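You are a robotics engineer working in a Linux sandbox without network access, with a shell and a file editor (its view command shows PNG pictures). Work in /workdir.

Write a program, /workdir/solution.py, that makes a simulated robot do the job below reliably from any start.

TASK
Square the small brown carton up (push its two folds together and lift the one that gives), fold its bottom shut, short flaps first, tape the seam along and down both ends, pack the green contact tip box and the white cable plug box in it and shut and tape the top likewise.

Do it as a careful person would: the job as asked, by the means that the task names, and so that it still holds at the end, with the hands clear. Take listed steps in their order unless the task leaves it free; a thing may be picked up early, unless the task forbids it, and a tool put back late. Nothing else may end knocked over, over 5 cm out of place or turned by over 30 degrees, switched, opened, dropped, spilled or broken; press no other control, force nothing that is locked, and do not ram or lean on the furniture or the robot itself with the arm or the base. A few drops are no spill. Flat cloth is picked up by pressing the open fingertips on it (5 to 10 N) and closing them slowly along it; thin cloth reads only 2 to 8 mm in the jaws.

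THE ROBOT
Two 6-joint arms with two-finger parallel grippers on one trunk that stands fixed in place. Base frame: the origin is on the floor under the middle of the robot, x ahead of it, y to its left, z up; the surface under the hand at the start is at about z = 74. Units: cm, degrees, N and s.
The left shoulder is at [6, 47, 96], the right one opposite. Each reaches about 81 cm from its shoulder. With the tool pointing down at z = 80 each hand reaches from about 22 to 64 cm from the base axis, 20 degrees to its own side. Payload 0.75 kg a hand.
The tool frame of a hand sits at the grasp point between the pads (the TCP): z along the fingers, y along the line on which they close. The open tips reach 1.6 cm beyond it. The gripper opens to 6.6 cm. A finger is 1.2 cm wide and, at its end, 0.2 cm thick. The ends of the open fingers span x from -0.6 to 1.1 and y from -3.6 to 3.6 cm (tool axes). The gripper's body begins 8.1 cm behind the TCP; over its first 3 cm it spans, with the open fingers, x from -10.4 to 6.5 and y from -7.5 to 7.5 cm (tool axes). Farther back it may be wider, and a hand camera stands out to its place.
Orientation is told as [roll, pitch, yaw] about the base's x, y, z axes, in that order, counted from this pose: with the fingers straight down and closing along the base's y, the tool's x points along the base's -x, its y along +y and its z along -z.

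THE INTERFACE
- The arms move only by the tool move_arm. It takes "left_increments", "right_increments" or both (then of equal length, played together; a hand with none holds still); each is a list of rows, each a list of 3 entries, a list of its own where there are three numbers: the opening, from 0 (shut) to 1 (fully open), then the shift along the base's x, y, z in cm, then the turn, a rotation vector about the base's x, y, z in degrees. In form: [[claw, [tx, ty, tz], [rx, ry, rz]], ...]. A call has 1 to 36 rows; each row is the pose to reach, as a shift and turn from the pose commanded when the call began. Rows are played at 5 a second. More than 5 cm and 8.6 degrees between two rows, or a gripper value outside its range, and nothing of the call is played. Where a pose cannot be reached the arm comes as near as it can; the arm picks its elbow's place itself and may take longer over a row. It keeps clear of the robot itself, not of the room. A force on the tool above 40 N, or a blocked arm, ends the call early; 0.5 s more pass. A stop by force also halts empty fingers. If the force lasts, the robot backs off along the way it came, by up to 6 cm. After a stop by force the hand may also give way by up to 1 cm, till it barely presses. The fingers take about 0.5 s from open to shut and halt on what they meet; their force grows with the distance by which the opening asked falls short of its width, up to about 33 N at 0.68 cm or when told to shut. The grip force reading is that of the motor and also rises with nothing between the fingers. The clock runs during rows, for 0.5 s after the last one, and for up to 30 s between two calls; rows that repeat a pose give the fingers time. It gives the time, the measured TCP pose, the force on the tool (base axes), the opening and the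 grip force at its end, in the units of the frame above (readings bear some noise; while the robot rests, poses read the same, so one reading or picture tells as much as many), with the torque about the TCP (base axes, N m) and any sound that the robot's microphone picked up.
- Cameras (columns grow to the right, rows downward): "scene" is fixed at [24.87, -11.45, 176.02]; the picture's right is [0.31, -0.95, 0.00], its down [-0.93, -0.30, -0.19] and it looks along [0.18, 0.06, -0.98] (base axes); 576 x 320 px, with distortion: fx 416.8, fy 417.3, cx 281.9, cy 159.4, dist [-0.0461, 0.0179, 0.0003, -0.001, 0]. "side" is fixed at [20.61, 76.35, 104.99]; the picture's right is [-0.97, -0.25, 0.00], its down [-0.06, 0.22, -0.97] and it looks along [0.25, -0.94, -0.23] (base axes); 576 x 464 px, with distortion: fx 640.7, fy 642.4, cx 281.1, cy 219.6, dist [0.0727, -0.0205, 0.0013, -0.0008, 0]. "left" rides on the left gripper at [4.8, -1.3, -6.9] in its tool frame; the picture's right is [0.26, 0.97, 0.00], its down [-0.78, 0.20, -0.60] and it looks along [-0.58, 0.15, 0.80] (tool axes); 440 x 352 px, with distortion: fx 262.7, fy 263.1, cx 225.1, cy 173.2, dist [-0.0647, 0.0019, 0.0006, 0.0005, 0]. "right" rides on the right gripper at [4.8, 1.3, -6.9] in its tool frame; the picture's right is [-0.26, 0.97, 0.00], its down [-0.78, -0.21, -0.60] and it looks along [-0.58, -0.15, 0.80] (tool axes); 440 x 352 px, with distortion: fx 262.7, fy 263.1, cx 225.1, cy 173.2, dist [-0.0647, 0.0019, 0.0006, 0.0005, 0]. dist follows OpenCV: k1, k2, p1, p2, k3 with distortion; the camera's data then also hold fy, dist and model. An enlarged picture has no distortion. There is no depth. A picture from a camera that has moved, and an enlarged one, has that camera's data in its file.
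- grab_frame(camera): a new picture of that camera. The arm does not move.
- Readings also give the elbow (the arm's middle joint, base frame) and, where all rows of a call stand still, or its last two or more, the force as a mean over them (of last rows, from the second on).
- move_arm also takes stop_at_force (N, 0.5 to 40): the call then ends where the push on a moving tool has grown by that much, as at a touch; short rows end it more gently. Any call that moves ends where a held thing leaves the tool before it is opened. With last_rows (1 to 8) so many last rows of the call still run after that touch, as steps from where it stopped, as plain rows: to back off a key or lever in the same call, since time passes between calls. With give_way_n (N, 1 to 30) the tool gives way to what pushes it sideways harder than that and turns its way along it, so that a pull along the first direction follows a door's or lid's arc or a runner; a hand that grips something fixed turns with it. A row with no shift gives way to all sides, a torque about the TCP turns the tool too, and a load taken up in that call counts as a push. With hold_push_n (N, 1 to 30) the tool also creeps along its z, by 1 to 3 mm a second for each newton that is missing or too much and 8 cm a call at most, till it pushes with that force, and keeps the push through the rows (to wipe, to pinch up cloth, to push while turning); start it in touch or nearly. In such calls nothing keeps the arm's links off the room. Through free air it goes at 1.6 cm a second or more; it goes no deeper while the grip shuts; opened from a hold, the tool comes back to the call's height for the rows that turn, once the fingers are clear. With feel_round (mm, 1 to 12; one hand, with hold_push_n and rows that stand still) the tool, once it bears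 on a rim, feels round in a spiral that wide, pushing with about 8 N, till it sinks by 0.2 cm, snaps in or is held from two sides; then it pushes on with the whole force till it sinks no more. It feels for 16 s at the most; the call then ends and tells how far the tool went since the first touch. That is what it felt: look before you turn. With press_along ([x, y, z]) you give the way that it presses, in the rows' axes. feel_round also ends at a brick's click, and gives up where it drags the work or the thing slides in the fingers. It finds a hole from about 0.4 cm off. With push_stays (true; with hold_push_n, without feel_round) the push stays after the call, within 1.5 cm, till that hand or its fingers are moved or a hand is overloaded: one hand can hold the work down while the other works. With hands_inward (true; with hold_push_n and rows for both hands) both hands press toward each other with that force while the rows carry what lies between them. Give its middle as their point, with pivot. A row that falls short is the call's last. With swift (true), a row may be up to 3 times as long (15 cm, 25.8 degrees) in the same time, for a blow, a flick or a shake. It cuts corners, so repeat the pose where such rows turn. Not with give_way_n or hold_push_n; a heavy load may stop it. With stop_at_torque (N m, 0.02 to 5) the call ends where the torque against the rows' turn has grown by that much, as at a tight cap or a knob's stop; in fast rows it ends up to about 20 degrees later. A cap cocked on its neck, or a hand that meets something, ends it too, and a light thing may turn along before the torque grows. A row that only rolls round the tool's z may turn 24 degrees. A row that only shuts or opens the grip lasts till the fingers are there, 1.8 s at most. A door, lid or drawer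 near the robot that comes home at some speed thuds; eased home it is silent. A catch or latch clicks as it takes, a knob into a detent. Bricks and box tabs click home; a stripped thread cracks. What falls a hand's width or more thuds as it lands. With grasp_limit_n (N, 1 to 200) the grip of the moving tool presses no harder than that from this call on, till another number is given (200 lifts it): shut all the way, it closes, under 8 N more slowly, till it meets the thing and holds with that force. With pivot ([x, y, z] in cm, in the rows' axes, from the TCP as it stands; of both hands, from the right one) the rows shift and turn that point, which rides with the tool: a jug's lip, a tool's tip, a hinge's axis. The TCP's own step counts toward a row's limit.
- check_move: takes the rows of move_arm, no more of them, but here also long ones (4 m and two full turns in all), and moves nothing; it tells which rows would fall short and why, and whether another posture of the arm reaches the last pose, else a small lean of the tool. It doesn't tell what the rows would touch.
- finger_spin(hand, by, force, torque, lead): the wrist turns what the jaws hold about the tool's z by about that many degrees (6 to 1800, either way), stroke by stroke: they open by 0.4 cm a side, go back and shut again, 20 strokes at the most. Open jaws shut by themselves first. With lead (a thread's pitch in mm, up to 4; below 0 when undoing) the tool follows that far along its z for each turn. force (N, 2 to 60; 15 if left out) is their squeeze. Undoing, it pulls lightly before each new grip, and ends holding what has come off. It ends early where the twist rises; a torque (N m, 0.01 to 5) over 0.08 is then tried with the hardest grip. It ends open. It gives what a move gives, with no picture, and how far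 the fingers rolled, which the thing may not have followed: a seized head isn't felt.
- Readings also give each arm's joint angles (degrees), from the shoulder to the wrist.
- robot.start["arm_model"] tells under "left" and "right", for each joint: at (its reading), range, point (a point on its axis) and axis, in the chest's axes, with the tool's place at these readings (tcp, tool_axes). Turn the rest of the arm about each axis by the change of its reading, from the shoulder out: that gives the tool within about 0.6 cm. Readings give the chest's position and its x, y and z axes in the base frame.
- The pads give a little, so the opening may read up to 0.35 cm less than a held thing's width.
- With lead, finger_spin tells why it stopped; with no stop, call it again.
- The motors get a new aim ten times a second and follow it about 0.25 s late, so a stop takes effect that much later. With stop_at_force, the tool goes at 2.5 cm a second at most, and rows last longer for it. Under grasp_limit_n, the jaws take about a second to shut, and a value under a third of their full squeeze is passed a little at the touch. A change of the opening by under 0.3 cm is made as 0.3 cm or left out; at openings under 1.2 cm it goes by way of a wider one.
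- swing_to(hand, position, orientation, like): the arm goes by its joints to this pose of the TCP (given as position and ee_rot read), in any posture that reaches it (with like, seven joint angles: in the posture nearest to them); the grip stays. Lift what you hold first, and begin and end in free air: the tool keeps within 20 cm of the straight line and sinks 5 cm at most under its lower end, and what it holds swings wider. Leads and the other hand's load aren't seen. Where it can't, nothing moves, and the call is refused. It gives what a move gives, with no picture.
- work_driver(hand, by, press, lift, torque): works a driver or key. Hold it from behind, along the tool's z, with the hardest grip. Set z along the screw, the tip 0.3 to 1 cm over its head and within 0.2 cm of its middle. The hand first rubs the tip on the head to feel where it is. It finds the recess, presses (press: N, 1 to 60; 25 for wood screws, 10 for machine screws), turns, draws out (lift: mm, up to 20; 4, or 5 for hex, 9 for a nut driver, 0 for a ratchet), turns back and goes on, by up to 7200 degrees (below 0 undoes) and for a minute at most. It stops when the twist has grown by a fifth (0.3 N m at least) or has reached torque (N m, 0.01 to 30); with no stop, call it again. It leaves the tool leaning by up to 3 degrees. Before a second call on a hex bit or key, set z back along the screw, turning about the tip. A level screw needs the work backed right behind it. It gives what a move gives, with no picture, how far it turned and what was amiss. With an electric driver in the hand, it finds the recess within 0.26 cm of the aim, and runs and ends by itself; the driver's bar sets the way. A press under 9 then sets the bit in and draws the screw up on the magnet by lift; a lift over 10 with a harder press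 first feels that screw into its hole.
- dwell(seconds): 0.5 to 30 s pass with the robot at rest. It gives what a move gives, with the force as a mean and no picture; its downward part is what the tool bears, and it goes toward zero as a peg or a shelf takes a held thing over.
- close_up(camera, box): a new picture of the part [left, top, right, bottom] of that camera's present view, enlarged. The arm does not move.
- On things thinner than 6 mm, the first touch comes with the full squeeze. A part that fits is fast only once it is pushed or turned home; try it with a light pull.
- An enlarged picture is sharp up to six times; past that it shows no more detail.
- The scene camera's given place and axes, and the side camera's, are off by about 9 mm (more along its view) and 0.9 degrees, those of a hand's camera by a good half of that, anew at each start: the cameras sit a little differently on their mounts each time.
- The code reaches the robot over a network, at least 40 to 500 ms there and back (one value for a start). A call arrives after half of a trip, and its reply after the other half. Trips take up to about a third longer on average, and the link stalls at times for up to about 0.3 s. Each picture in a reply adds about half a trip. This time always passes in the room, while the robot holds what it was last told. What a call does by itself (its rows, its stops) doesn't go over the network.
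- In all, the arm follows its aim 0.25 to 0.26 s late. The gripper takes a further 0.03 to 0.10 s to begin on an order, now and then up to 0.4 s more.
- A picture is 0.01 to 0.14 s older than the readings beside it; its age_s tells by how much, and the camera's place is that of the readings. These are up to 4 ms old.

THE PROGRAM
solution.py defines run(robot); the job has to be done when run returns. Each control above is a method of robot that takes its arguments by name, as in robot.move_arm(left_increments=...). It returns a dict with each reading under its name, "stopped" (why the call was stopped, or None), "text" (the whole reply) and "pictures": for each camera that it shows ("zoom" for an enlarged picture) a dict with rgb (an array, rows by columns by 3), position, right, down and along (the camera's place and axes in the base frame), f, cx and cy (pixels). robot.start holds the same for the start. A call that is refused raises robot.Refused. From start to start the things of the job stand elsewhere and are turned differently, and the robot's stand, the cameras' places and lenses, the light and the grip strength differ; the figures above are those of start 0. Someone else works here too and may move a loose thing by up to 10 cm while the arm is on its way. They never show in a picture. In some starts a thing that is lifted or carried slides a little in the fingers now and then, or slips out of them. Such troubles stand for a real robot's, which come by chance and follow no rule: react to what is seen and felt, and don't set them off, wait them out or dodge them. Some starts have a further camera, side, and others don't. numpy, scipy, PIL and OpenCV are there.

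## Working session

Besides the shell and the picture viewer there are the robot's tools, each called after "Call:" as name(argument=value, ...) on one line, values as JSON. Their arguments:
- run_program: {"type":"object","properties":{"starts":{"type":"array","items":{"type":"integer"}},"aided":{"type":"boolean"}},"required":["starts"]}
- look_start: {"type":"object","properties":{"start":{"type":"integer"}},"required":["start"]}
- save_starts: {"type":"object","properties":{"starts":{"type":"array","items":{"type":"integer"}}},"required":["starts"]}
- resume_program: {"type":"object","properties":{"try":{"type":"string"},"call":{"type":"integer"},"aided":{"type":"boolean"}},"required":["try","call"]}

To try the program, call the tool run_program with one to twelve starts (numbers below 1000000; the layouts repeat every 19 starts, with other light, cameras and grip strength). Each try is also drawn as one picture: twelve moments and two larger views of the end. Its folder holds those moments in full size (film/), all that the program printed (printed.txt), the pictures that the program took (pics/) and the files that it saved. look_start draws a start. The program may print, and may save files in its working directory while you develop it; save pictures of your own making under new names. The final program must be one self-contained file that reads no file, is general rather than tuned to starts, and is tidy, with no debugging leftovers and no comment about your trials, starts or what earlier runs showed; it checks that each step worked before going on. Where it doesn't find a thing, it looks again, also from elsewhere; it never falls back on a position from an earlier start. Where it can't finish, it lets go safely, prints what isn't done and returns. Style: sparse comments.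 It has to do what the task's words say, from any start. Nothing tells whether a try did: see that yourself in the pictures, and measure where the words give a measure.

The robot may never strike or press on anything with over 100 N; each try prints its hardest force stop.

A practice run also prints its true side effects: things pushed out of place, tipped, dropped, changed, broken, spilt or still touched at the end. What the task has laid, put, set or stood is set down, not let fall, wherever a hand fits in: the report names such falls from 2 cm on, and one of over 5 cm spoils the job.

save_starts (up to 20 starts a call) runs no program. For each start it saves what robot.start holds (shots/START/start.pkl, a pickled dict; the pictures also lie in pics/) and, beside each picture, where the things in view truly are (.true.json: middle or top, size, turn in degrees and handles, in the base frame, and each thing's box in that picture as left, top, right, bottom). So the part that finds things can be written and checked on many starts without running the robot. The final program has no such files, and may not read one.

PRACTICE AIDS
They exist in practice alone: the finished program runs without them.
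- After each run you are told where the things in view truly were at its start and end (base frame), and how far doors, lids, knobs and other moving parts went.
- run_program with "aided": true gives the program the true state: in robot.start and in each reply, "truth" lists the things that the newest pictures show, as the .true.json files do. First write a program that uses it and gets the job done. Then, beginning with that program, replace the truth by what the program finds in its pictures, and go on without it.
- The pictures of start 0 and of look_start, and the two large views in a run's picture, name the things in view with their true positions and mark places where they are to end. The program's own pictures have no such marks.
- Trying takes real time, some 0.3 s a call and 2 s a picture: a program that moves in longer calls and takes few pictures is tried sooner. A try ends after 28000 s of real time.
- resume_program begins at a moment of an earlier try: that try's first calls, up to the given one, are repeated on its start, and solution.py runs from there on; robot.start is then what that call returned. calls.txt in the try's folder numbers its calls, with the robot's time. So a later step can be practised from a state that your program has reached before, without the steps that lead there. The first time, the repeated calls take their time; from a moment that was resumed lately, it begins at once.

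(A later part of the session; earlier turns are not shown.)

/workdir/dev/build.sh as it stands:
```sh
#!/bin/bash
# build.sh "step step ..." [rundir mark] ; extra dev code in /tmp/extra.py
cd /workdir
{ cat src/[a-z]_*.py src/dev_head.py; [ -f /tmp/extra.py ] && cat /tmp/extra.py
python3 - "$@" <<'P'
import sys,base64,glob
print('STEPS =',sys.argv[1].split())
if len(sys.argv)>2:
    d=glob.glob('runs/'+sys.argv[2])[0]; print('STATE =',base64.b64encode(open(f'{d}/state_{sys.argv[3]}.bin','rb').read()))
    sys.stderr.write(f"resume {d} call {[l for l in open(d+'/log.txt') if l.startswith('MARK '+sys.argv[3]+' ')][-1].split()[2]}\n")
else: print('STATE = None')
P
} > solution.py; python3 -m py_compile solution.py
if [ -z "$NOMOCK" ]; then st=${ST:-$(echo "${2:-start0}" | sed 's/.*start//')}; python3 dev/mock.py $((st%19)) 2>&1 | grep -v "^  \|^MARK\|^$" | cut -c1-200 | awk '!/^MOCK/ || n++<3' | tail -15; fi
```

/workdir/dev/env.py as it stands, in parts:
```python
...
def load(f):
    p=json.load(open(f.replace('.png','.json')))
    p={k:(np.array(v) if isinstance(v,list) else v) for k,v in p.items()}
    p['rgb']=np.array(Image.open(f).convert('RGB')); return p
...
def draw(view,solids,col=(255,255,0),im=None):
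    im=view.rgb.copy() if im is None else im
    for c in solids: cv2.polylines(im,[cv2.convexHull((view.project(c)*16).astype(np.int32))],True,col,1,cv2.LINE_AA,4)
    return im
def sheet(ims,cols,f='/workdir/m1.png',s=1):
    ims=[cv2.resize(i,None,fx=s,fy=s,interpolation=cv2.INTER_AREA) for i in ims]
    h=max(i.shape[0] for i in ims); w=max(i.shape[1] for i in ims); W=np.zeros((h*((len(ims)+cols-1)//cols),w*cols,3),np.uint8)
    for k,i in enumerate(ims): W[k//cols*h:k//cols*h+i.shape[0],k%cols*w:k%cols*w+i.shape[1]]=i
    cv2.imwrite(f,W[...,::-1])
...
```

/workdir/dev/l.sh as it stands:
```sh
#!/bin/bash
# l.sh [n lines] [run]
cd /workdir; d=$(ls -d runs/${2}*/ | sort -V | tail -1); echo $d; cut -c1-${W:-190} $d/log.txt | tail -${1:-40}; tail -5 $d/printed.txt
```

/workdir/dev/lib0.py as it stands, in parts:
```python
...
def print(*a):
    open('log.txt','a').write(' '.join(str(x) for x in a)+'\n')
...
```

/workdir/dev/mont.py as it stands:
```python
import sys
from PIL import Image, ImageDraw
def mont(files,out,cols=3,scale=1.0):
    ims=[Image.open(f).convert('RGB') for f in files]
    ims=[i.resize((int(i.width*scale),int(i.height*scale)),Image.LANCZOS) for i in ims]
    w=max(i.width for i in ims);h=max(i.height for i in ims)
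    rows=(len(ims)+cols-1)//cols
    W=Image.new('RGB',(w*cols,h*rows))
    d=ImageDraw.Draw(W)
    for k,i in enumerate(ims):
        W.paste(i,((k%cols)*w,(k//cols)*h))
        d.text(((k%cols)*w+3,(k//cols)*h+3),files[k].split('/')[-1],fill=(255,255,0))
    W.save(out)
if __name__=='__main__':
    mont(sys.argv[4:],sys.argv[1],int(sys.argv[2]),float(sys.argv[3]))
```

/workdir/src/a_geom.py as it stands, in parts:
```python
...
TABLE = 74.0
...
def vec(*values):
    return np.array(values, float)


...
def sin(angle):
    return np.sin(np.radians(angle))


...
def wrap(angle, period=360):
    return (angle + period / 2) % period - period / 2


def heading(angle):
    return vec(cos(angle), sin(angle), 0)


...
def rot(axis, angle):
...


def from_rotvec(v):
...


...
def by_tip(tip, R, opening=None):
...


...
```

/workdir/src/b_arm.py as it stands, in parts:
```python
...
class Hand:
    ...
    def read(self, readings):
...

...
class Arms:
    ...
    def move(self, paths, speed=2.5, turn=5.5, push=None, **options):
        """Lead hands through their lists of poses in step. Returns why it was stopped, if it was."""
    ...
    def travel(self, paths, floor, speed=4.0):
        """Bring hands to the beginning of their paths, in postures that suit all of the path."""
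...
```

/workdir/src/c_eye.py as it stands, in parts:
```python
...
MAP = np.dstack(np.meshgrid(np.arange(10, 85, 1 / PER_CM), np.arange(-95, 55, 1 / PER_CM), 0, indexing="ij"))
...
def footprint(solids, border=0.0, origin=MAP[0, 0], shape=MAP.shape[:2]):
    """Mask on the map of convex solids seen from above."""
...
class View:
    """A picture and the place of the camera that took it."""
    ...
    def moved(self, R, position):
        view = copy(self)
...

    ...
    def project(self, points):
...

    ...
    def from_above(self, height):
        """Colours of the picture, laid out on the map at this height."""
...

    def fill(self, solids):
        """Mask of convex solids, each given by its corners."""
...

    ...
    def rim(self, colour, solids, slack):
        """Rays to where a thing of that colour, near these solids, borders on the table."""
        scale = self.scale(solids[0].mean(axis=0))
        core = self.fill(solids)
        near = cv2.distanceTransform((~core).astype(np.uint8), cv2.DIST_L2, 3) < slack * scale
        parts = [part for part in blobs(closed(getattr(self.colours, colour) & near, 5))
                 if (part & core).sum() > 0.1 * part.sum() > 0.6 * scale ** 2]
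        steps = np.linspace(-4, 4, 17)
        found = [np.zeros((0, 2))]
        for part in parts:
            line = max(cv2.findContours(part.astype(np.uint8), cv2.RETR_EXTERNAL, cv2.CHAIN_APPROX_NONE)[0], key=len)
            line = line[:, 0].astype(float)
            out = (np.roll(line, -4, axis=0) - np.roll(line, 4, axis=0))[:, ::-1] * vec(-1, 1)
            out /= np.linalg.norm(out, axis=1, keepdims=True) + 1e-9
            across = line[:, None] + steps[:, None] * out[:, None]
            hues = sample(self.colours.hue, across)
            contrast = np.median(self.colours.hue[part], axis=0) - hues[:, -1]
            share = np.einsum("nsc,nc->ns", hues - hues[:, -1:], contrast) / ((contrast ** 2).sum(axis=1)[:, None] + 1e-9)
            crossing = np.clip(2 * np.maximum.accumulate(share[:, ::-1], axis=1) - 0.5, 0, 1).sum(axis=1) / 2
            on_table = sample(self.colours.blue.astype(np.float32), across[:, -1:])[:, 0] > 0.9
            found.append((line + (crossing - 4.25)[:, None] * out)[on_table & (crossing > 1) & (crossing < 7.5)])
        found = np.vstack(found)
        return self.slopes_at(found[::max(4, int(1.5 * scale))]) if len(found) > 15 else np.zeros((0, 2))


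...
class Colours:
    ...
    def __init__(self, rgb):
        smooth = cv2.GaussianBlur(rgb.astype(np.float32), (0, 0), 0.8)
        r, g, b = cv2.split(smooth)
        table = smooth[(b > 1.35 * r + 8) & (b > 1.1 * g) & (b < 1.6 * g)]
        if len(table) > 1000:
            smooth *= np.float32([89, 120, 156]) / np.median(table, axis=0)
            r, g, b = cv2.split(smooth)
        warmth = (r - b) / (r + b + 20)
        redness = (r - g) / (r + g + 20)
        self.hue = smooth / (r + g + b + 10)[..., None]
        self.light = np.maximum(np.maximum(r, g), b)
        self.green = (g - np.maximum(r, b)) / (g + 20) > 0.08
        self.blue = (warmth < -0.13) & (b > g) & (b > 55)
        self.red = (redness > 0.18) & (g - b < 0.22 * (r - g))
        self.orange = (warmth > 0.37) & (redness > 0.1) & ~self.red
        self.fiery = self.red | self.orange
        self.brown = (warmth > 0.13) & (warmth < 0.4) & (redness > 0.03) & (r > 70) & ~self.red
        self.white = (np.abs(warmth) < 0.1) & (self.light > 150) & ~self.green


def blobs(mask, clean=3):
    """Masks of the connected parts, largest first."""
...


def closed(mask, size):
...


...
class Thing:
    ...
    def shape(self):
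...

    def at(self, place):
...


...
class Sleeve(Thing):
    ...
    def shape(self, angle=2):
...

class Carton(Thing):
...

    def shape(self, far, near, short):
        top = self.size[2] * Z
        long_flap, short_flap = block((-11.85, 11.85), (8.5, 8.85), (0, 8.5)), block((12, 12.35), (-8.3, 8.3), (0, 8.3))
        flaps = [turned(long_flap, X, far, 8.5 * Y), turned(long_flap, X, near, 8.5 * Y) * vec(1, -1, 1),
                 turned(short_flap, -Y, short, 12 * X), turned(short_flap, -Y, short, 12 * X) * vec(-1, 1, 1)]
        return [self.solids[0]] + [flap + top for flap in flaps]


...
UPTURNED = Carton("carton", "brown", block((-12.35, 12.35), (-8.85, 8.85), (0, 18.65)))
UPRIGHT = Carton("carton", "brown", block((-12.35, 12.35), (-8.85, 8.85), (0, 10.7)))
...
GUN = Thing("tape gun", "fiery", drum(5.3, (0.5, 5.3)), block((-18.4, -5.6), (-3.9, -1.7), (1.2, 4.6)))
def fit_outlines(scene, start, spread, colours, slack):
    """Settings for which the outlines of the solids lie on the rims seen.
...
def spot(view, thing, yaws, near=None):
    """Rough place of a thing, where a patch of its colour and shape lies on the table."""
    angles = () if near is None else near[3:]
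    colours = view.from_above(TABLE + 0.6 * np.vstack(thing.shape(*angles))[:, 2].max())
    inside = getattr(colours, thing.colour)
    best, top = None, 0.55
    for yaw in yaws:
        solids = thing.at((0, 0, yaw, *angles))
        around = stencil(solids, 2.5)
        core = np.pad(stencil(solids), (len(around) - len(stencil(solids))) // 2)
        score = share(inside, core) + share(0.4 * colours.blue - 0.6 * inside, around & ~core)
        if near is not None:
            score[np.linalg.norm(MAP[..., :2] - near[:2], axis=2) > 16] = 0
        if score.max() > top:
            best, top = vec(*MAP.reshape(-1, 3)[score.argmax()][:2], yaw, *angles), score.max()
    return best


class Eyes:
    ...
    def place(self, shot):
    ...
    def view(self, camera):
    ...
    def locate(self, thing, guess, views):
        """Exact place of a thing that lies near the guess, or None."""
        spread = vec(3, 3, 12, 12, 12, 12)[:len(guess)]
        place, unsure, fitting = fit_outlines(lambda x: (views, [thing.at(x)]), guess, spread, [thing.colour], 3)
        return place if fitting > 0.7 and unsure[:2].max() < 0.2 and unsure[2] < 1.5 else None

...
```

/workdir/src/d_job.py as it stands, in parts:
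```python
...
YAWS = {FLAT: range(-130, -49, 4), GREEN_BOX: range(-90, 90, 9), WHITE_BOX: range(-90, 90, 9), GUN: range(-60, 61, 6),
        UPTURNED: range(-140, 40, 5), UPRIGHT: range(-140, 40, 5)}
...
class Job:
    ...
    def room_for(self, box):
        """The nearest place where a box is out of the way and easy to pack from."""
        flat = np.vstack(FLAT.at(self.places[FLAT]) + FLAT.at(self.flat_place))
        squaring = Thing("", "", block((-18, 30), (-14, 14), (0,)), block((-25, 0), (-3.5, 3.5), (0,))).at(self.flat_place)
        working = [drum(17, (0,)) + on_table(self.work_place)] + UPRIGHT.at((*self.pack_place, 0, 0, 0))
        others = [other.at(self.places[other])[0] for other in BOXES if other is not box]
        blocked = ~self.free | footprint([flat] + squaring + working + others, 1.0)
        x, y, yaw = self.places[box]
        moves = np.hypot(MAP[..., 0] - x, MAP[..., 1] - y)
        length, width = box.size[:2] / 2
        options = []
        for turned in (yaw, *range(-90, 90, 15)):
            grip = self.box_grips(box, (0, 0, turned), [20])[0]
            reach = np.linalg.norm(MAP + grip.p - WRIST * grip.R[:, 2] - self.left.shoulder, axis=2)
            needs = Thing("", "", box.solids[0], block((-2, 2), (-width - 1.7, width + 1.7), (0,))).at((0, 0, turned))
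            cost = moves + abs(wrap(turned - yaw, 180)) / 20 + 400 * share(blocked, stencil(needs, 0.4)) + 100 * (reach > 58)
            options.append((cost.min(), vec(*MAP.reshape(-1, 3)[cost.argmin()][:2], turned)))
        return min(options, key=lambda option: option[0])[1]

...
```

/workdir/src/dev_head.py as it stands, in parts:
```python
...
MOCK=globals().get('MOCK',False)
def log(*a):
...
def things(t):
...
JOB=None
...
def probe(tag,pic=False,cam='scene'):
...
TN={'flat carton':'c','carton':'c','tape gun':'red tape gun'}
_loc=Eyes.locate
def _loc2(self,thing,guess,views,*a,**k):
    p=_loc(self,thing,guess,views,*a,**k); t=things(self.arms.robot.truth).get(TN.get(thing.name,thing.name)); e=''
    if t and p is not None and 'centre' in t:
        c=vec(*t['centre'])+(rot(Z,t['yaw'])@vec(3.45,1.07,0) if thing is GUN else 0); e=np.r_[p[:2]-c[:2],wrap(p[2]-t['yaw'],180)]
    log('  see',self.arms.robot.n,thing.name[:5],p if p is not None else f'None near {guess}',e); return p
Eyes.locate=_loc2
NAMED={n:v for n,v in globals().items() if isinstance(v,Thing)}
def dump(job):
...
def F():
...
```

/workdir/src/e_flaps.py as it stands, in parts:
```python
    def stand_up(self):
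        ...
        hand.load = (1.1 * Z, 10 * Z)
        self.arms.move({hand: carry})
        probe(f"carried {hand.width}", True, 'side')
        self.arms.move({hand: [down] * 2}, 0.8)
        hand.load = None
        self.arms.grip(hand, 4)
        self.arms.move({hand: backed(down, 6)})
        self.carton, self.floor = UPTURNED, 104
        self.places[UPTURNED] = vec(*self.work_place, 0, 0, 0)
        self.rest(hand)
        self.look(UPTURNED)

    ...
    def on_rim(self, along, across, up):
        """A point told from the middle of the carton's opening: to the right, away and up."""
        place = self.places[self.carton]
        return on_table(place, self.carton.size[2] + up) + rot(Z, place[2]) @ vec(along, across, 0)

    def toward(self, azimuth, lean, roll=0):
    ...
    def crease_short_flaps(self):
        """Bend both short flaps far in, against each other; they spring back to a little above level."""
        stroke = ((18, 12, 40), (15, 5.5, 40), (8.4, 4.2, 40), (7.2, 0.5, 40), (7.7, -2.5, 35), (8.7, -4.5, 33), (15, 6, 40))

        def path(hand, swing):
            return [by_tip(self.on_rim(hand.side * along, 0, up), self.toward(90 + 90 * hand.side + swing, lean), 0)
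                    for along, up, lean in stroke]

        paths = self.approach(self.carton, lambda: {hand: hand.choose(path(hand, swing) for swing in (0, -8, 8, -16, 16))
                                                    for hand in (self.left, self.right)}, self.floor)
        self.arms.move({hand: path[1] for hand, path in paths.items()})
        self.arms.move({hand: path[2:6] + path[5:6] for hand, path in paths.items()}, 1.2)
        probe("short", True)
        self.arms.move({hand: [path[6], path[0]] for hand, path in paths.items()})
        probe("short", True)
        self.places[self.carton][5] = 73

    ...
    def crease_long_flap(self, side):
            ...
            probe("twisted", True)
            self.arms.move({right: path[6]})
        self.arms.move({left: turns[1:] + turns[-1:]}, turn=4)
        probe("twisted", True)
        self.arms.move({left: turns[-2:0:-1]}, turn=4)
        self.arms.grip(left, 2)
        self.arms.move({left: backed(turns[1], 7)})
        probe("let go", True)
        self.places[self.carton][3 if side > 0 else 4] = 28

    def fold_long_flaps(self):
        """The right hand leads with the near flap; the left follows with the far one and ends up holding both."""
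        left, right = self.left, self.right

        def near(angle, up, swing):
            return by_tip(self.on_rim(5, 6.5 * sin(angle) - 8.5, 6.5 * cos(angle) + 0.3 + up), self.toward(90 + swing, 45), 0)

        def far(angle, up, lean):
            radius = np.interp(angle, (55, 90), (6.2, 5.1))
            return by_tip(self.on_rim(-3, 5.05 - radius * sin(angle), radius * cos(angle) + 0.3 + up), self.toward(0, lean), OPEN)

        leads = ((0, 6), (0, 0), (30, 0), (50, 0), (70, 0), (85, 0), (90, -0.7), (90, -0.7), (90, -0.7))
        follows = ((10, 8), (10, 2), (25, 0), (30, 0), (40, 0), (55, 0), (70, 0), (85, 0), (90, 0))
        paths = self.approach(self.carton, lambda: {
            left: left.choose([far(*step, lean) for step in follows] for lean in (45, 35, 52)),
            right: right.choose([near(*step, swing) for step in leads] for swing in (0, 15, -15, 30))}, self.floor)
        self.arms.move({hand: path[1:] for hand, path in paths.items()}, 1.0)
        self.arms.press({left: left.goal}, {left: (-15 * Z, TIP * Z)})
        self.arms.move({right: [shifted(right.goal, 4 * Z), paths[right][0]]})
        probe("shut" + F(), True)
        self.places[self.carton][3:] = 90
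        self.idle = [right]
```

View /workdir/m1.png

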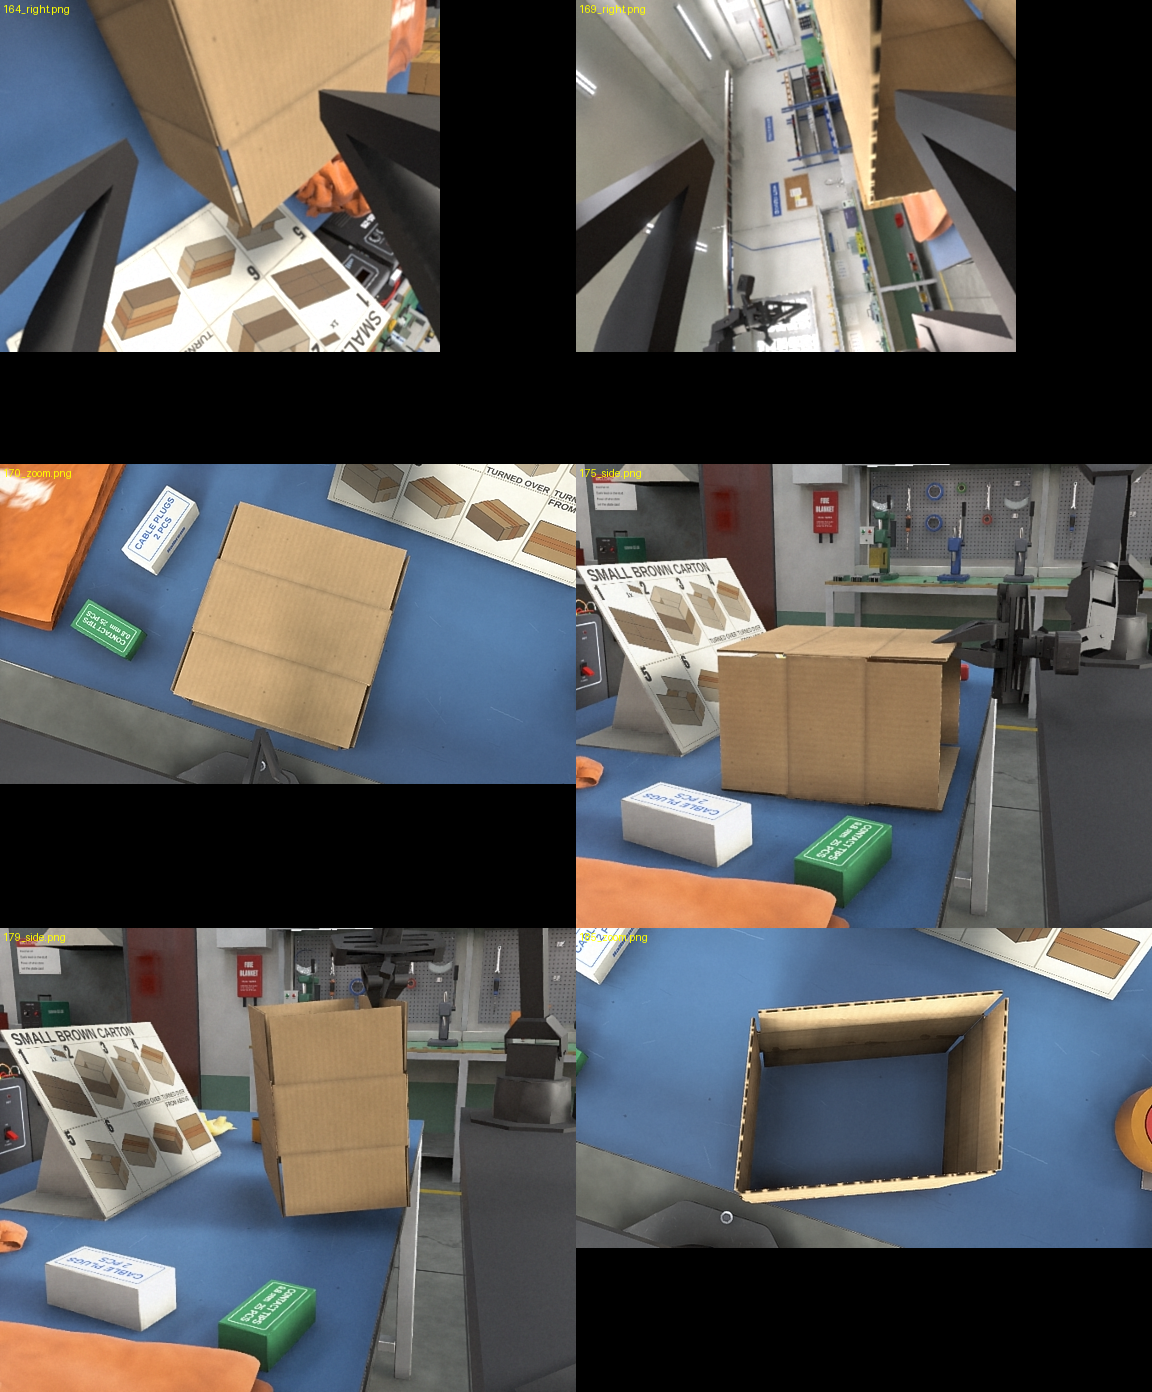

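```bash
cd /workdir && python3 - <<'E'
s=open('src/c_eye.py').read()
s=s.replace('''            found.append((line + (crossing - 4.25)[:, None] * out)[on_table & (crossing > 1) & (crossing < 7.5)])
''','''            outer = ((line - middle) * out).sum(axis=1) > 0
            found.append((line + (crossing - 4.25)[:, None] * out)[on_table & outer & (crossing > 1) & (crossing < 7.5)])
''')
s=s.replace('''        core = self.fill(solids)
''','''        core, middle = self.fill(solids), self.project(np.vstack(solids).mean(axis=0))
''')
s=s.replace('''    def shape(self, far, near, short):
''','''    def shape(self, skew, far, near, short):
''')
s=s.replace('''        return [self.solids[0]] + [flap + top for flap in flaps]
''','''        shear = np.eye(3) + sin(skew) * np.outer(Y, X)
        return [self.solids[0] @ shear] + [(flap + top) @ shear for flap in flaps]
''')
s=s.replace("spread = vec(3, 3, 12, 12, 12, 12)[:len(guess)]","spread = vec(3, 3, 12, 12, 12, 12, 12)[:len(guess)]")
s=s.replace('''    inside = getattr(colours, thing.colour)
''','''    inside = getattr(colours, thing.colour)
    if isinstance(thing, Carton):
        inside = footprint([MAP[part] for part in blobs(closed(inside, 5), 2)])
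''')
open('src/c_eye.py','w').write(s)
s=open('src/e_flaps.py').read()
s=s.replace("vec(*self.work_place, 0, 0, 0)","vec(*self.work_place, 5, 0, 0, 0)").replace("[self.carton][5] = 73","[self.carton][6] = 73").replace("[3 if side > 0 else 4] = 28","[4 if side > 0 else 5] = 30").replace("[self.carton][3:] = 90","[self.carton][4:] = 90")
s=s.replace("vec(along, across, 0)","vec(along + across * sin(place[3]), across, 0)")
open('src/e_flaps.py','w').write(s)
s=open('src/d_job.py').read()
s=s.replace("UPRIGHT.at((*self.pack_place, 0, 0, 0))","UPRIGHT.at((*self.pack_place, 0, 0, 0, 0))")
open('src/d_job.py','w').write(s)
s=open('src/dev_head.py').read()
a=s.index("def _loc2"); b=s.index("Eyes.locate=_loc2")
s=s[:a]+'''def true_place(thing,truth):
    T=things(truth); t=T.get(TN.get(thing.name,thing.name))
    if not t or 'centre' not in t: return None
    c=vec(*t['centre'])
    if thing is GUN: c=c+rot(Z,t['yaw'])@vec(3.45,1.07,0)
    if isinstance(thing,Carton):
        W=[T[n]['now'] if n!='backW' else 180-T[n]['now'] for n in ('leftW','rightW','backW') if n in T] or [90]
        up=thing is UPRIGHT; c=c+8.68*heading(t['yaw']+(W[0] if not up else 180-W[0]) if 0 else t['yaw']+W[0]*(1 if up else 1)) if not up else c+8.68*heading(t['yaw']+90)
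        if not up: c=vec(*t['centre'])+8.68*heading(t['yaw']+(180-W[0] if 0 else 90+(W[0]-90)))
    return vec(c[0],c[1],t['yaw'])
def _loc2(self,thing,guess,views,*a,**k):
    p=_loc(self,thing,guess,views,*a,**k); t=true_place(thing,self.arms.robot.truth); e=''
    if t is not None and p is not None: e=np.r_[p[:2]-t[:2],wrap(p[2]-t[2],180)].round(1)
    if not MOCK and (isinstance(thing,Carton) or thing is GUN or p is None):
        pickle.dump((thing.name,thing.size[2],guess,[{k:v for k,v in w.__dict__.items() if k!='colours'} for w in views],self.arms.robot.truth),open(f'loc_{self.arms.robot.n}.pkl','wb'))
    log('  see',self.arms.robot.n,thing.name[:5],len(views),p.round(1) if p is not None else f'None near {guess.round()}',e); return p
'''+s[b:]
s=s.replace("""        up=thing is UPRIGHT; c=c+8.68*heading(t['yaw']+(W[0] if not up else 180-W[0]) if 0 else t['yaw']+W[0]*(1 if up else 1)) if not up else c+8.68*heading(t['yaw']+90)
        if not up: c=vec(*t['centre'])+8.68*heading(t['yaw']+(180-W[0] if 0 else 90+(W[0]-90)))
""","""        c=c+8.68*heading(t['yaw']+(W[0] if thing is UPTURNED else 90))
""")
open('src/dev_head.py','w').write(s)
E
cat > /tmp/s.py <<'E'
exec(open('/workdir/dev/env.py').read())
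import zlib
hs,cor,o,pl,d,n=pickle.loads(zlib.decompress(open('runs/055_start0/state_lookFLATright.bin','rb').read()))
def sv(f):
    v=View(load(f)); c=cor['scene']; return v.moved(from_rotvec(c[:3]),v.position+c[3:])
print(vec(47.2,-14.1,0)+8.68*heading(112+80))
z=sv('runs/056_start0/pics/185_zoom.png'); w=sv('runs/056_start0/pics/187_scene.png')
g=spot(w,UPTURNED,YAWS[UPTURNED],vec(39,-15,-66,5,0,0,0)); print(g)
ims=[]
for g in (g,vec(39,-15,-66,5,0,0,0)):
    x,u,f=fit_outlines(lambda x:([z],[UPTURNED.at(x)]),g,vec(3,3,12,12,12,12,12),['brown'],3); print(x,u,f)
im=draw(z,UPTURNED.at(x)); r=z.rim('brown',UPTURNED.at(x),1.5)
for p in r*z.focal+z.middle: cv2.circle(im,tuple(int(k) for k in p),2,(255,0,0),-1)
sheet([im],1,s=1.6)
E
python3 /tmp/s.py
```

```text
[ 38.71 -15.9    0.  ]
[ 42.   -21.67  15.     5.     0.     0.     0.  ]
[ 41.44 -21.46  12.11   8.88   0.     0.     0.  ] [ 0.06  0.03  0.26  0.54 12.   12.   12.  ] 0.5294117647058824
[ 38.61 -16.37 -67.77  10.38   0.01   2.48  -0.42] [0.04 0.02 0.17 0.31 0.29 1.04 0.14] 0.9827586206896551
```

View /workdir/m1.png

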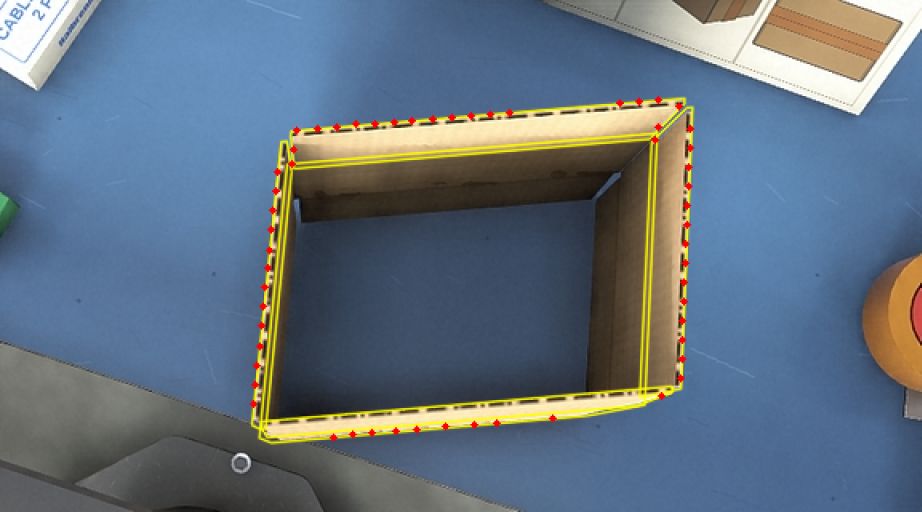

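```bash
cd /workdir && python3 - <<'E'
s=open('src/c_eye.py').read()
s=s.replace("footprint([MAP[part] for part in blobs(closed(inside, 5), 2)])","footprint([MAP[part] for part in blobs(closed(inside, 9), 1)])")
s=s.replace("(r > 70) & ~self.red","(r > 55) & ~self.red")
open('src/c_eye.py','w').write(s)
E
cat > /tmp/s.py <<'E'
exec(open('/workdir/dev/env.py').read())
import zlib
hs,cor,o,pl,d,n=pickle.loads(zlib.decompress(open('runs/055_start0/state_lookFLATright.bin','rb').read()))
def sv(f):
    v=View(load(f)); c=cor['scene']; return v.moved(from_rotvec(c[:3]),v.position+c[3:])
z=sv('runs/056_start0/pics/185_zoom.png'); w=sv('runs/056_start0/pics/187_scene.png')
ims=[]
for v in (w,z):
    print(spot(v,UPTURNED,YAWS[UPTURNED],vec(39,-15,-66,5,0,0,0)))
    c=v.from_above(TABLE+0.6*27); m=c.brown; h=footprint([MAP[part] for part in blobs(closed(m, 9), 1)])
    ims.append((np.dstack([m,h,c.blue])*255).astype(np.uint8)[::-1,::-1])
ims+= [w.rgb]
sheet(ims,2,s=1)
E
python3 /tmp/s.py
```

```text
[ 42.   -21.67  10.     5.     0.     0.     0.  ]
[ 42.   -21.67  10.     5.     0.     0.     0.  ]
```

View /workdir/m1.png

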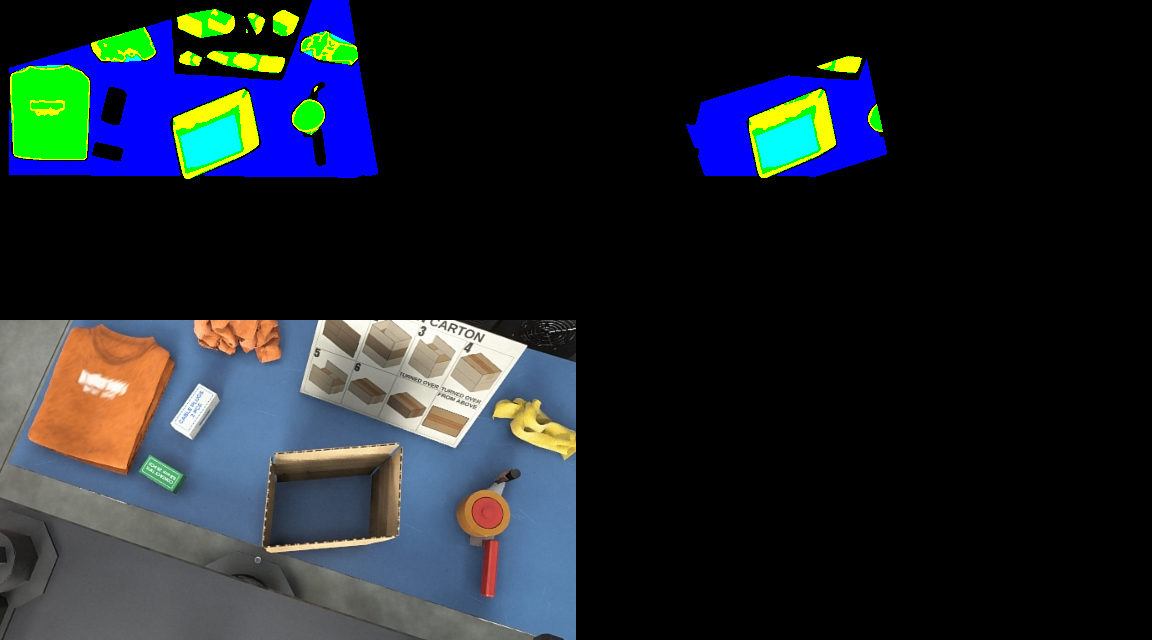

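```bash
cd /workdir && python3 - <<'E'
s=open('src/c_eye.py').read()
s=s.replace("    colours = view.from_above(TABLE + 0.6 * np.vstack(thing.shape(*angles))[:, 2].max())\n","    height = np.vstack(thing.shape(*angles))[:, 2].max()\n    colours = view.from_above(TABLE + max(0.6 * height, height - 2))\n")
open('src/c_eye.py','w').write(s)
E
python3 /tmp/s.py;  dev/build.sh "stand_up crease_short_flaps crease_long_flap(1) crease_long_flap(-1) fold_long_flaps" 055_start0 lookFLATright
```

```text
[ 39.   -16.33 -70.     5.     0.     0.     0.  ]
[ 38.67 -16.67 -70.     5.     0.     0.     0.  ]
== 0 rows 621resume runs/055_start0 call 135
```

Call:
resume_program(try="055_start0", call=135, aided=true)

```text
start 0: the program ran to its end; ended at 292 s after 35 calls; force stops 1, the hardest at 42 N; side effects: none; picture: runs/057_start0/film.png
truly, at the start (base frame, cm): small brown carton middle [46.1, -7.1, 74.2], turned -90.0 degrees; green contact tip box middle [40.8, 17.8, 75.7], turned 77.0 degrees; small brown carton inside top [41.7, -7.1, 82.8], turned -90.0 degrees; white cable plug box middle [56.5, 21.0, 76.2], turned -20.0 degrees; small brown carton left bottom flap middle [37.1, -3.7, 74.9], turned to 0.0 degrees (shut 90.0, open 0.0); small brown carton left wall middle [46.1, -3.6, 74.9], turned to 2.0 degrees (shut 90.0, open 0.0); small brown carton front bottom flap middle [36.8, -7.2, 74.2], turned to 0.0 degrees (shut 90.0, open 0.0); small brown carton back bottom flap middle [36.9, -24.2, 75.2], turned to 0.0 degrees (shut 90.0, open 0.0); small brown carton left top flap middle [55.1, -3.5, 74.9], turned to 0.0 degrees (shut 90.0, open 0.0); folded orange t-shirt middle [51.0, 46.6, 76.9], turned -89.0 degrees;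 folded orange t-shirt middle [51.6, 45.8, 74.9], turned -91.0 degrees; small brown carton back wall middle [46.3, -24.1, 75.2], turned to 178.0 degrees (shut 90.0, open 0.0); small brown carton front top flap middle [55.5, -7.1, 74.2], turned to 0.0 degrees (shut 90.0, open 0.0)
truly, at the end (base frame, cm): small brown carton middle [46.0, -10.7, 87.6], turned 158.0 degrees; green contact tip box middle [35.4, 23.9, 75.7], turned 77.0 degrees; small brown carton inside top [42.8, -18.7, 92.1], turned 158.0 degrees; white cable plug box middle [53.0, 21.6, 76.2], turned -14.0 degrees; small brown carton front bottom flap middle [46.1, -10.6, 97.0], turned to -1.1 degrees (shut 90.0, open 0.0); small brown carton back bottom flap middle [32.4, -21.5, 97.0], turned to -1.2 degrees (shut 90.0, open 0.0); small brown carton back wall middle [32.4, -21.4, 87.6], turned to 120.3 degrees (shut 90.0, open 0.0); small brown carton right bottom flap middle [28.1, -11.4, 96.6], turned to 1.1 degrees (shut 90.0, open 0.0); red tape gun middle [46.1, -54.4, 76.9], turned 8.0 degrees; small brown carton left bottom flap middle [50.4, -20.6, 96.6], turned to 1.1 degrees (shut 90.0, open 0.0)
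truly, parts that move: small brown carton left bottom flap turns from 90 (shut) to 0 (open) degrees: 0 at the start, 0 to 1.3 on the way, 1.1 at the end; small brown carton left wall turns from 90 (shut) to 0 (open) degrees: 2 at the start, 2 to 88.1 on the way, 59.7 at the end; small brown carton front bottom flap turns from 90 (shut) to 0 (open) degrees: 0 at the start, -1.3 to 0.1 on the way, -1.1 at the end; small brown carton back bottom flap turns from 90 (shut) to 0 (open) degrees: 0 at the start, -2.5 to 1.9 on the way, -1.2 at the end; small brown carton left top flap turns from 90 (shut) to 0 (open) degrees: 0 at the start, -0.5 to 0 on the way, -0.5 at the end; small brown carton back wall turns from 90 (shut) to 0 (open) degrees: 178 at the start, 91.9 to 178 on the way, 120.3 at the end; small brown carton front top flap turns from 90 (shut) to 0 (open) degrees: 0 at the start, 0 to 1.4 on the way, 0.8 at the end; small brown carton right wall turns from 90 (shut) to 0 (open) degrees: 88.1 at the start, 36.1 to 88.1 on the way, 59.7 at the end
```

```bash
cd /workdir && W=250 dev/l.sh 50
```

```text
runs/057_start0/
  see 139 flat  1 None near [ 42.  -4. -90.  88.] 
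  see 140 flat  2 [ 42.3  -3.7 -89.9  88.3] [ 0.1 -0.3  0.1]
   145 pinched 0.26 l[-0.51 -0.18 -0.55] r[0.09 0.22 0.02] W88.1 c:[42.1, -3.4, 74.2] y-90.0 t1
   148 carried 0.26 l[-0.56 -0.2  -0.52] r[-0.43  0.25 -0.19] W86.2 backB:-2 c:[46.3, -12.6, 90.3] y113.0 t85
  see 153 carto 1 [ 38.4 -15.9 -67.1   7.4   0.2   0.   -0.4] [-0.  -0.4 -0.1]
MARK stand_up 153
  !! posture 154 right [   2.27   17.99   74.89   37.77  100.82 -107.9 ] [   3.5   19.5   71.1   37.3  102.3 -108.2]
  see 156 carto 2 None near [ 38. -16. -67.   7.   0.   0.  -0.] 
  see 157 carto 3 [ 38.3 -15.9 -67.5   6.8  -0.3   3.   -0.2] [-0.2 -0.4 -0.5]
  >> 159 stopped in row 16 (right hand): the force on the tool passed its limit at 42 N (the readings are from after the stop); the commanded pose is now the measured one
   160 short l[0. 0. 0.] r[0. 0. 0.] W36.2 c:[46.8, -12.7, 87.6] y161.0 t90
   162 short l[ 0.72 -0.75  3.41] r[0.23 0.39 2.09] W59.7 c:[46.0, -10.7, 87.6] y158.0 t90
MARK crease_short_flaps 162
  see 164 carto 1 None near [ 38. -16. -67.   7.  -0.   3.  73.] 
  see 165 carto 2 None near [ 38. -16. -67.   7.  -0.   3.  73.] 
  !! posture 167 left [-28.84 -36.02 114.64   4.81  92.59 -28.25] [-27.8 -36.9 108.1   3.4  97.2 -27.7]
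  !! posture 167 right [-28.84 -36.02 114.64   4.81  92.59 -28.25] [-22.9 -36.6 111.    0.2  93.3 -26.2]
  see 169 carto 2 [ 40.9 -17.2 -21.6  24.1   0.4   3.   73. ] [ 1.8 -1.2  0.4]
  >> 170 left hand out of reach, approached as far as the arm can: row 23 (row 23: the arm can't take that pose from this posture; short by 1.5 cm and 1.0 degrees)
FAILED stopped on the way: out of reach
```

```bash
cd /workdir && ls runs/057_start0/pics/*.png | xargs -n1 basename | tr '\n' ' '; tail -22 runs/057_start0/calls.txt | cut -c1-150; python3 dev/mont.py m1.png 3 0.8 $(ls runs/057_start0/pics/*.png | sed -n '7,12p')
```

```text
165_right.png 170_right.png 171_zoom.png 176_side.png 180_side.png 186_zoom.png 188_left.png 189_right.png 190_zoom.png 193_scene.png 195_scene.png 197_left.png 198_zoom.png 202_scene.png 203_zoom.png 149 247.7 s move_arm
150 249.1 s move_arm
151 250.3 s move_arm
152 256.7 s move_arm
153 256.7 s close_up
154 263.1 s move_arm
155 263.1 s grab_frame
156 263.2 s grab_frame
157 263.4 s close_up
158 264.9 s move_arm
159 268.7 s move_arm
160 268.8 s grab_frame
161 271.0 s move_arm
162 271.1 s grab_frame
163 276.6 s move_arm
164 276.6 s grab_frame
165 276.8 s close_up
166 284.7 s move_arm
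167 285.7 s move_arm
168 285.8 s grab_frame
169 286.3 s close_up
170 291.7 s move_arm
```

View /workdir/m1.png

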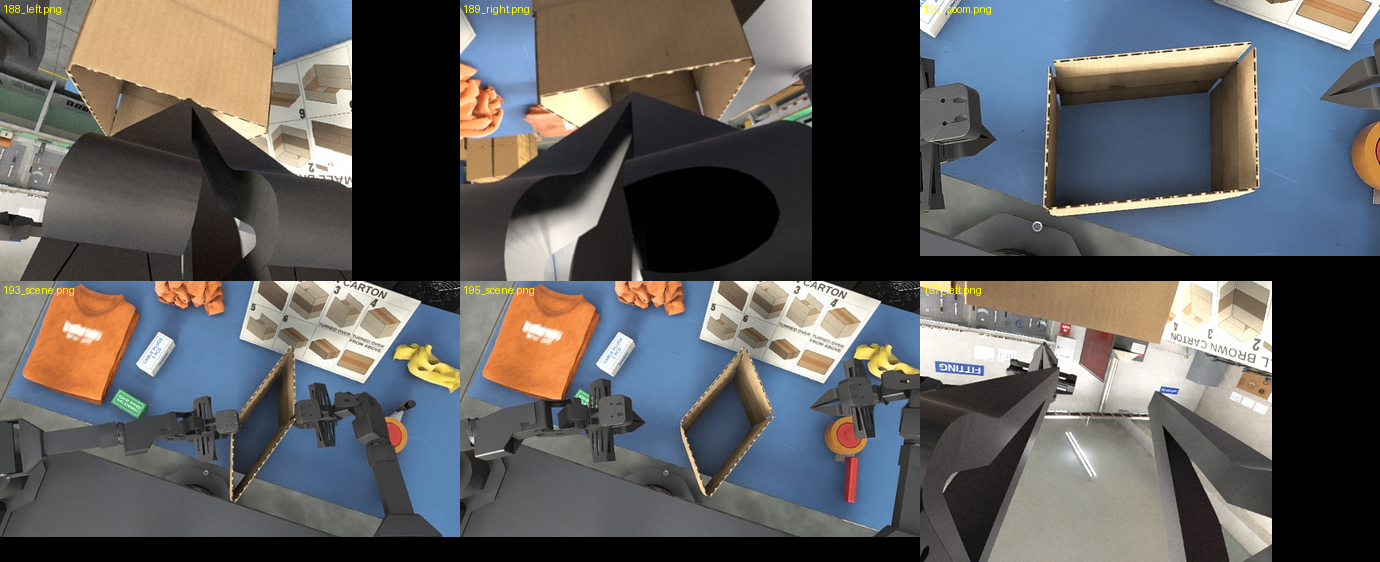

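```bash
cd /workdir && cat > /tmp/extra.py <<'E'
def exp(op=0):
    J=JOB; A=J.arms
    def P(hand,along,up,lean=40): return by_tip(J.on_rim(hand.side*along,0,up),J.toward(90+90*hand.side,lean),op)
    H=(J.left,J.right)
    A.travel({h:[P(h,18,12),P(h,15,5.5),P(h,8,0)] for h in H},104)
    A.move({h:[P(h,15,5.5)]*3 for h in H}); probe('pre'+F(),1)
    for al,up in ((13,5.1),(12,4.9),(11,4.7),(10,4.5),(9,4.3)):
        A.move({h:P(h,al,up) for h in H},1.2); probe(f'{al}'+F(),1)
E
dev/build.sh "exp" 057_start0 stand_up
```

```text
== 0 rows 78resume runs/057_start0 call 153
```

Call:
resume_program(try="057_start0", call=153, aided=true)

```text
start 0: the program ran to its end; ended at 270 s after 13 calls; force stops 0; side effects: sp carton left bottom is still touched; sp carton right bottom is still touched; picture: runs/058_start0/film.png
truly, at the start (base frame, cm): small brown carton middle [46.1, -7.1, 74.2], turned -90.0 degrees; green contact tip box middle [40.8, 17.8, 75.7], turned 77.0 degrees; small brown carton inside top [41.7, -7.1, 82.8], turned -90.0 degrees; white cable plug box middle [56.5, 21.0, 76.2], turned -20.0 degrees; small brown carton left bottom flap middle [37.1, -3.7, 74.9], turned to 0.0 degrees (shut 90.0, open 0.0); small brown carton left wall middle [46.1, -3.6, 74.9], turned to 2.0 degrees (shut 90.0, open 0.0); small brown carton front bottom flap middle [36.8, -7.2, 74.2], turned to 0.0 degrees (shut 90.0, open 0.0); small brown carton back bottom flap middle [36.9, -24.2, 75.2], turned to 0.0 degrees (shut 90.0, open 0.0); small brown carton left top flap middle [55.1, -3.5, 74.9], turned to 0.0 degrees (shut 90.0, open 0.0); folded orange t-shirt middle [51.0, 46.6, 76.9], turned -89.0 degrees; folded orange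 t-shirt middle [51.6, 45.8, 74.9], turned -91.0 degrees; small brown carton back wall middle [46.3, -24.1, 75.2], turned to 178.0 degrees (shut 90.0, open 0.0); small brown carton front top flap middle [55.5, -7.1, 74.2], turned to 0.0 degrees (shut 90.0, open 0.0)
truly, at the end (base frame, cm): small brown carton middle [48.0, -12.9, 87.6], turned 149.0 degrees; green contact tip box middle [35.4, 23.9, 75.7], turned 77.0 degrees; small brown carton inside top [43.5, -20.3, 92.1], turned 149.0 degrees; white cable plug box middle [53.0, 21.6, 76.2], turned -14.0 degrees; small brown carton right bottom flap middle [29.4, -9.1, 96.6], turned to 3.1 degrees (shut 90.0, open 0.0); small brown carton left bottom flap middle [49.9, -21.4, 96.6], turned to 3.8 degrees (shut 90.0, open 0.0); small brown carton right wall middle [29.3, -8.9, 87.6], turned to 45.9 degrees (shut 90.0, open 0.0); small brown carton back bottom flap middle [31.4, -17.6, 97.0], turned to -0.5 degrees (shut 90.0, open 0.0); small brown carton front bottom flap middle [48.0, -12.9, 97.0], turned to -1.0 degrees (shut 90.0, open 0.0); small brown carton left wall middle [50.0, -21.6, 87.6], turned to 45.9 degrees (shut 90.0, open 0.0); small brown carton back wall middle [31.4, -17.6, 87.6], turned to 134.1 degrees (shut 90.0, open 0.0); small brown carton right top flap middle [29.4, -8.9, 78.7], turned to -0.0 degrees (shut 90.0, open 0.0); small brown carton left top flap middle [50.0, -21.6, 78.7], turned to 0.0 degrees (shut 90.0, open 0.0); small brown carton back top flap middle [31.4, -17.6, 78.3], turned to 0.0 degrees (shut 90.0, open 0.0); small brown carton front top flap middle [48.0, -13.0, 78.3], turned to 0.8 degrees (shut 90.0, open 0.0); carton leaflet middle [75.2, -23.2, 87.3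], turned -93.0 degrees
truly, parts that move: small brown carton left bottom flap turns from 90 (shut) to 0 (open) degrees: 0 at the start, 0 to 4.9 on the way, 3.8 at the end; small brown carton left wall turns from 90 (shut) to 0 (open) degrees: 2 at the start, 2 to 88.1 on the way, 45.9 at the end; small brown carton front bottom flap turns from 90 (shut) to 0 (open) degrees: 0 at the start, -1 to 0.1 on the way, -1 at the end; small brown carton back bottom flap turns from 90 (shut) to 0 (open) degrees: 0 at the start, -2.5 to 1.9 on the way, -0.5 at the end; small brown carton left top flap turns from 90 (shut) to 0 (open) degrees: 0 at the start, 0 to 0 on the way, 0 at the end; small brown carton back wall turns from 90 (shut) to 0 (open) degrees: 178 at the start, 91.9 to 178 on the way, 134.1 at the end; small brown carton front top flap turns from 90 (shut) to 0 (open) degrees: 0 at the start, 0 to 1.4 on the way, 0.8 at the end; small brown carton right wall turns from 90 (shut) to 0 (open) degrees: 88.1 at the start, 45.9 to 88.1 on the way, 45.9 at the end
```

```bash
cd /workdir && W=250 dev/l.sh 50;  python3 dev/mont.py m1.png 2 1 $(ls runs/058_start0/pics/*.png | tail -4)
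```

```text
runs/058_start0/
  !! posture 154 right [   2.27   17.99   74.89   37.77  100.82 -107.9 ] [   3.6   19.6   70.9   37.5  102.4 -108. ]
   156 pre F l[ 1. -1.  2.] r[ 3. -1.  2.] l[ 0.02 -0.08 -0.97] r[0.44 0.3  0.54] W82.9 c:[46.8, -13.1, 87.6] y113.0 t90
   158 13 F l[-3.  6. -2.] r[8. 0. 1.] l[ 0.06 -0.12 -0.92] r[0.44 0.2  0.56] W82.9 c:[46.8, -13.1, 87.6] y113.0 t90
   160 12 F l[-4.  9. -2.] r[ 9. -1.  0.] l[ 0.09 -0.03 -0.73] r[ 0.49 -0.03  0.58] W82.8 c:[46.7, -13.0, 87.6] y116.0 t90 leftB:4 rightB:4
   162 11 F l[-4.  7. -1.] r[8. 0. 1.] l[-0.04  0.04 -0.91] r[0.46 0.02 0.65] W65.3 c:[47.6, -12.4, 87.6] y133.0 t90 leftB:4 rightB:4
   164 10 F l[-4.  8. -1.] r[8. 0. 0.] l[ 0.01 -0.03 -0.81] r[0.42 0.07 0.65] W54.7 c:[47.6, -12.8, 87.6] y142.0 t90 leftB:4 rightB:4
   166 9 F l[-3.  8. -2.] r[8. 1. 0.] l[-0.04 -0.09 -0.73] r[0.29 0.11 0.64] W45.9 c:[48.0, -12.9, 87.6] y149.0 t90 leftB:4 rightB:3
MARK exp 166
```

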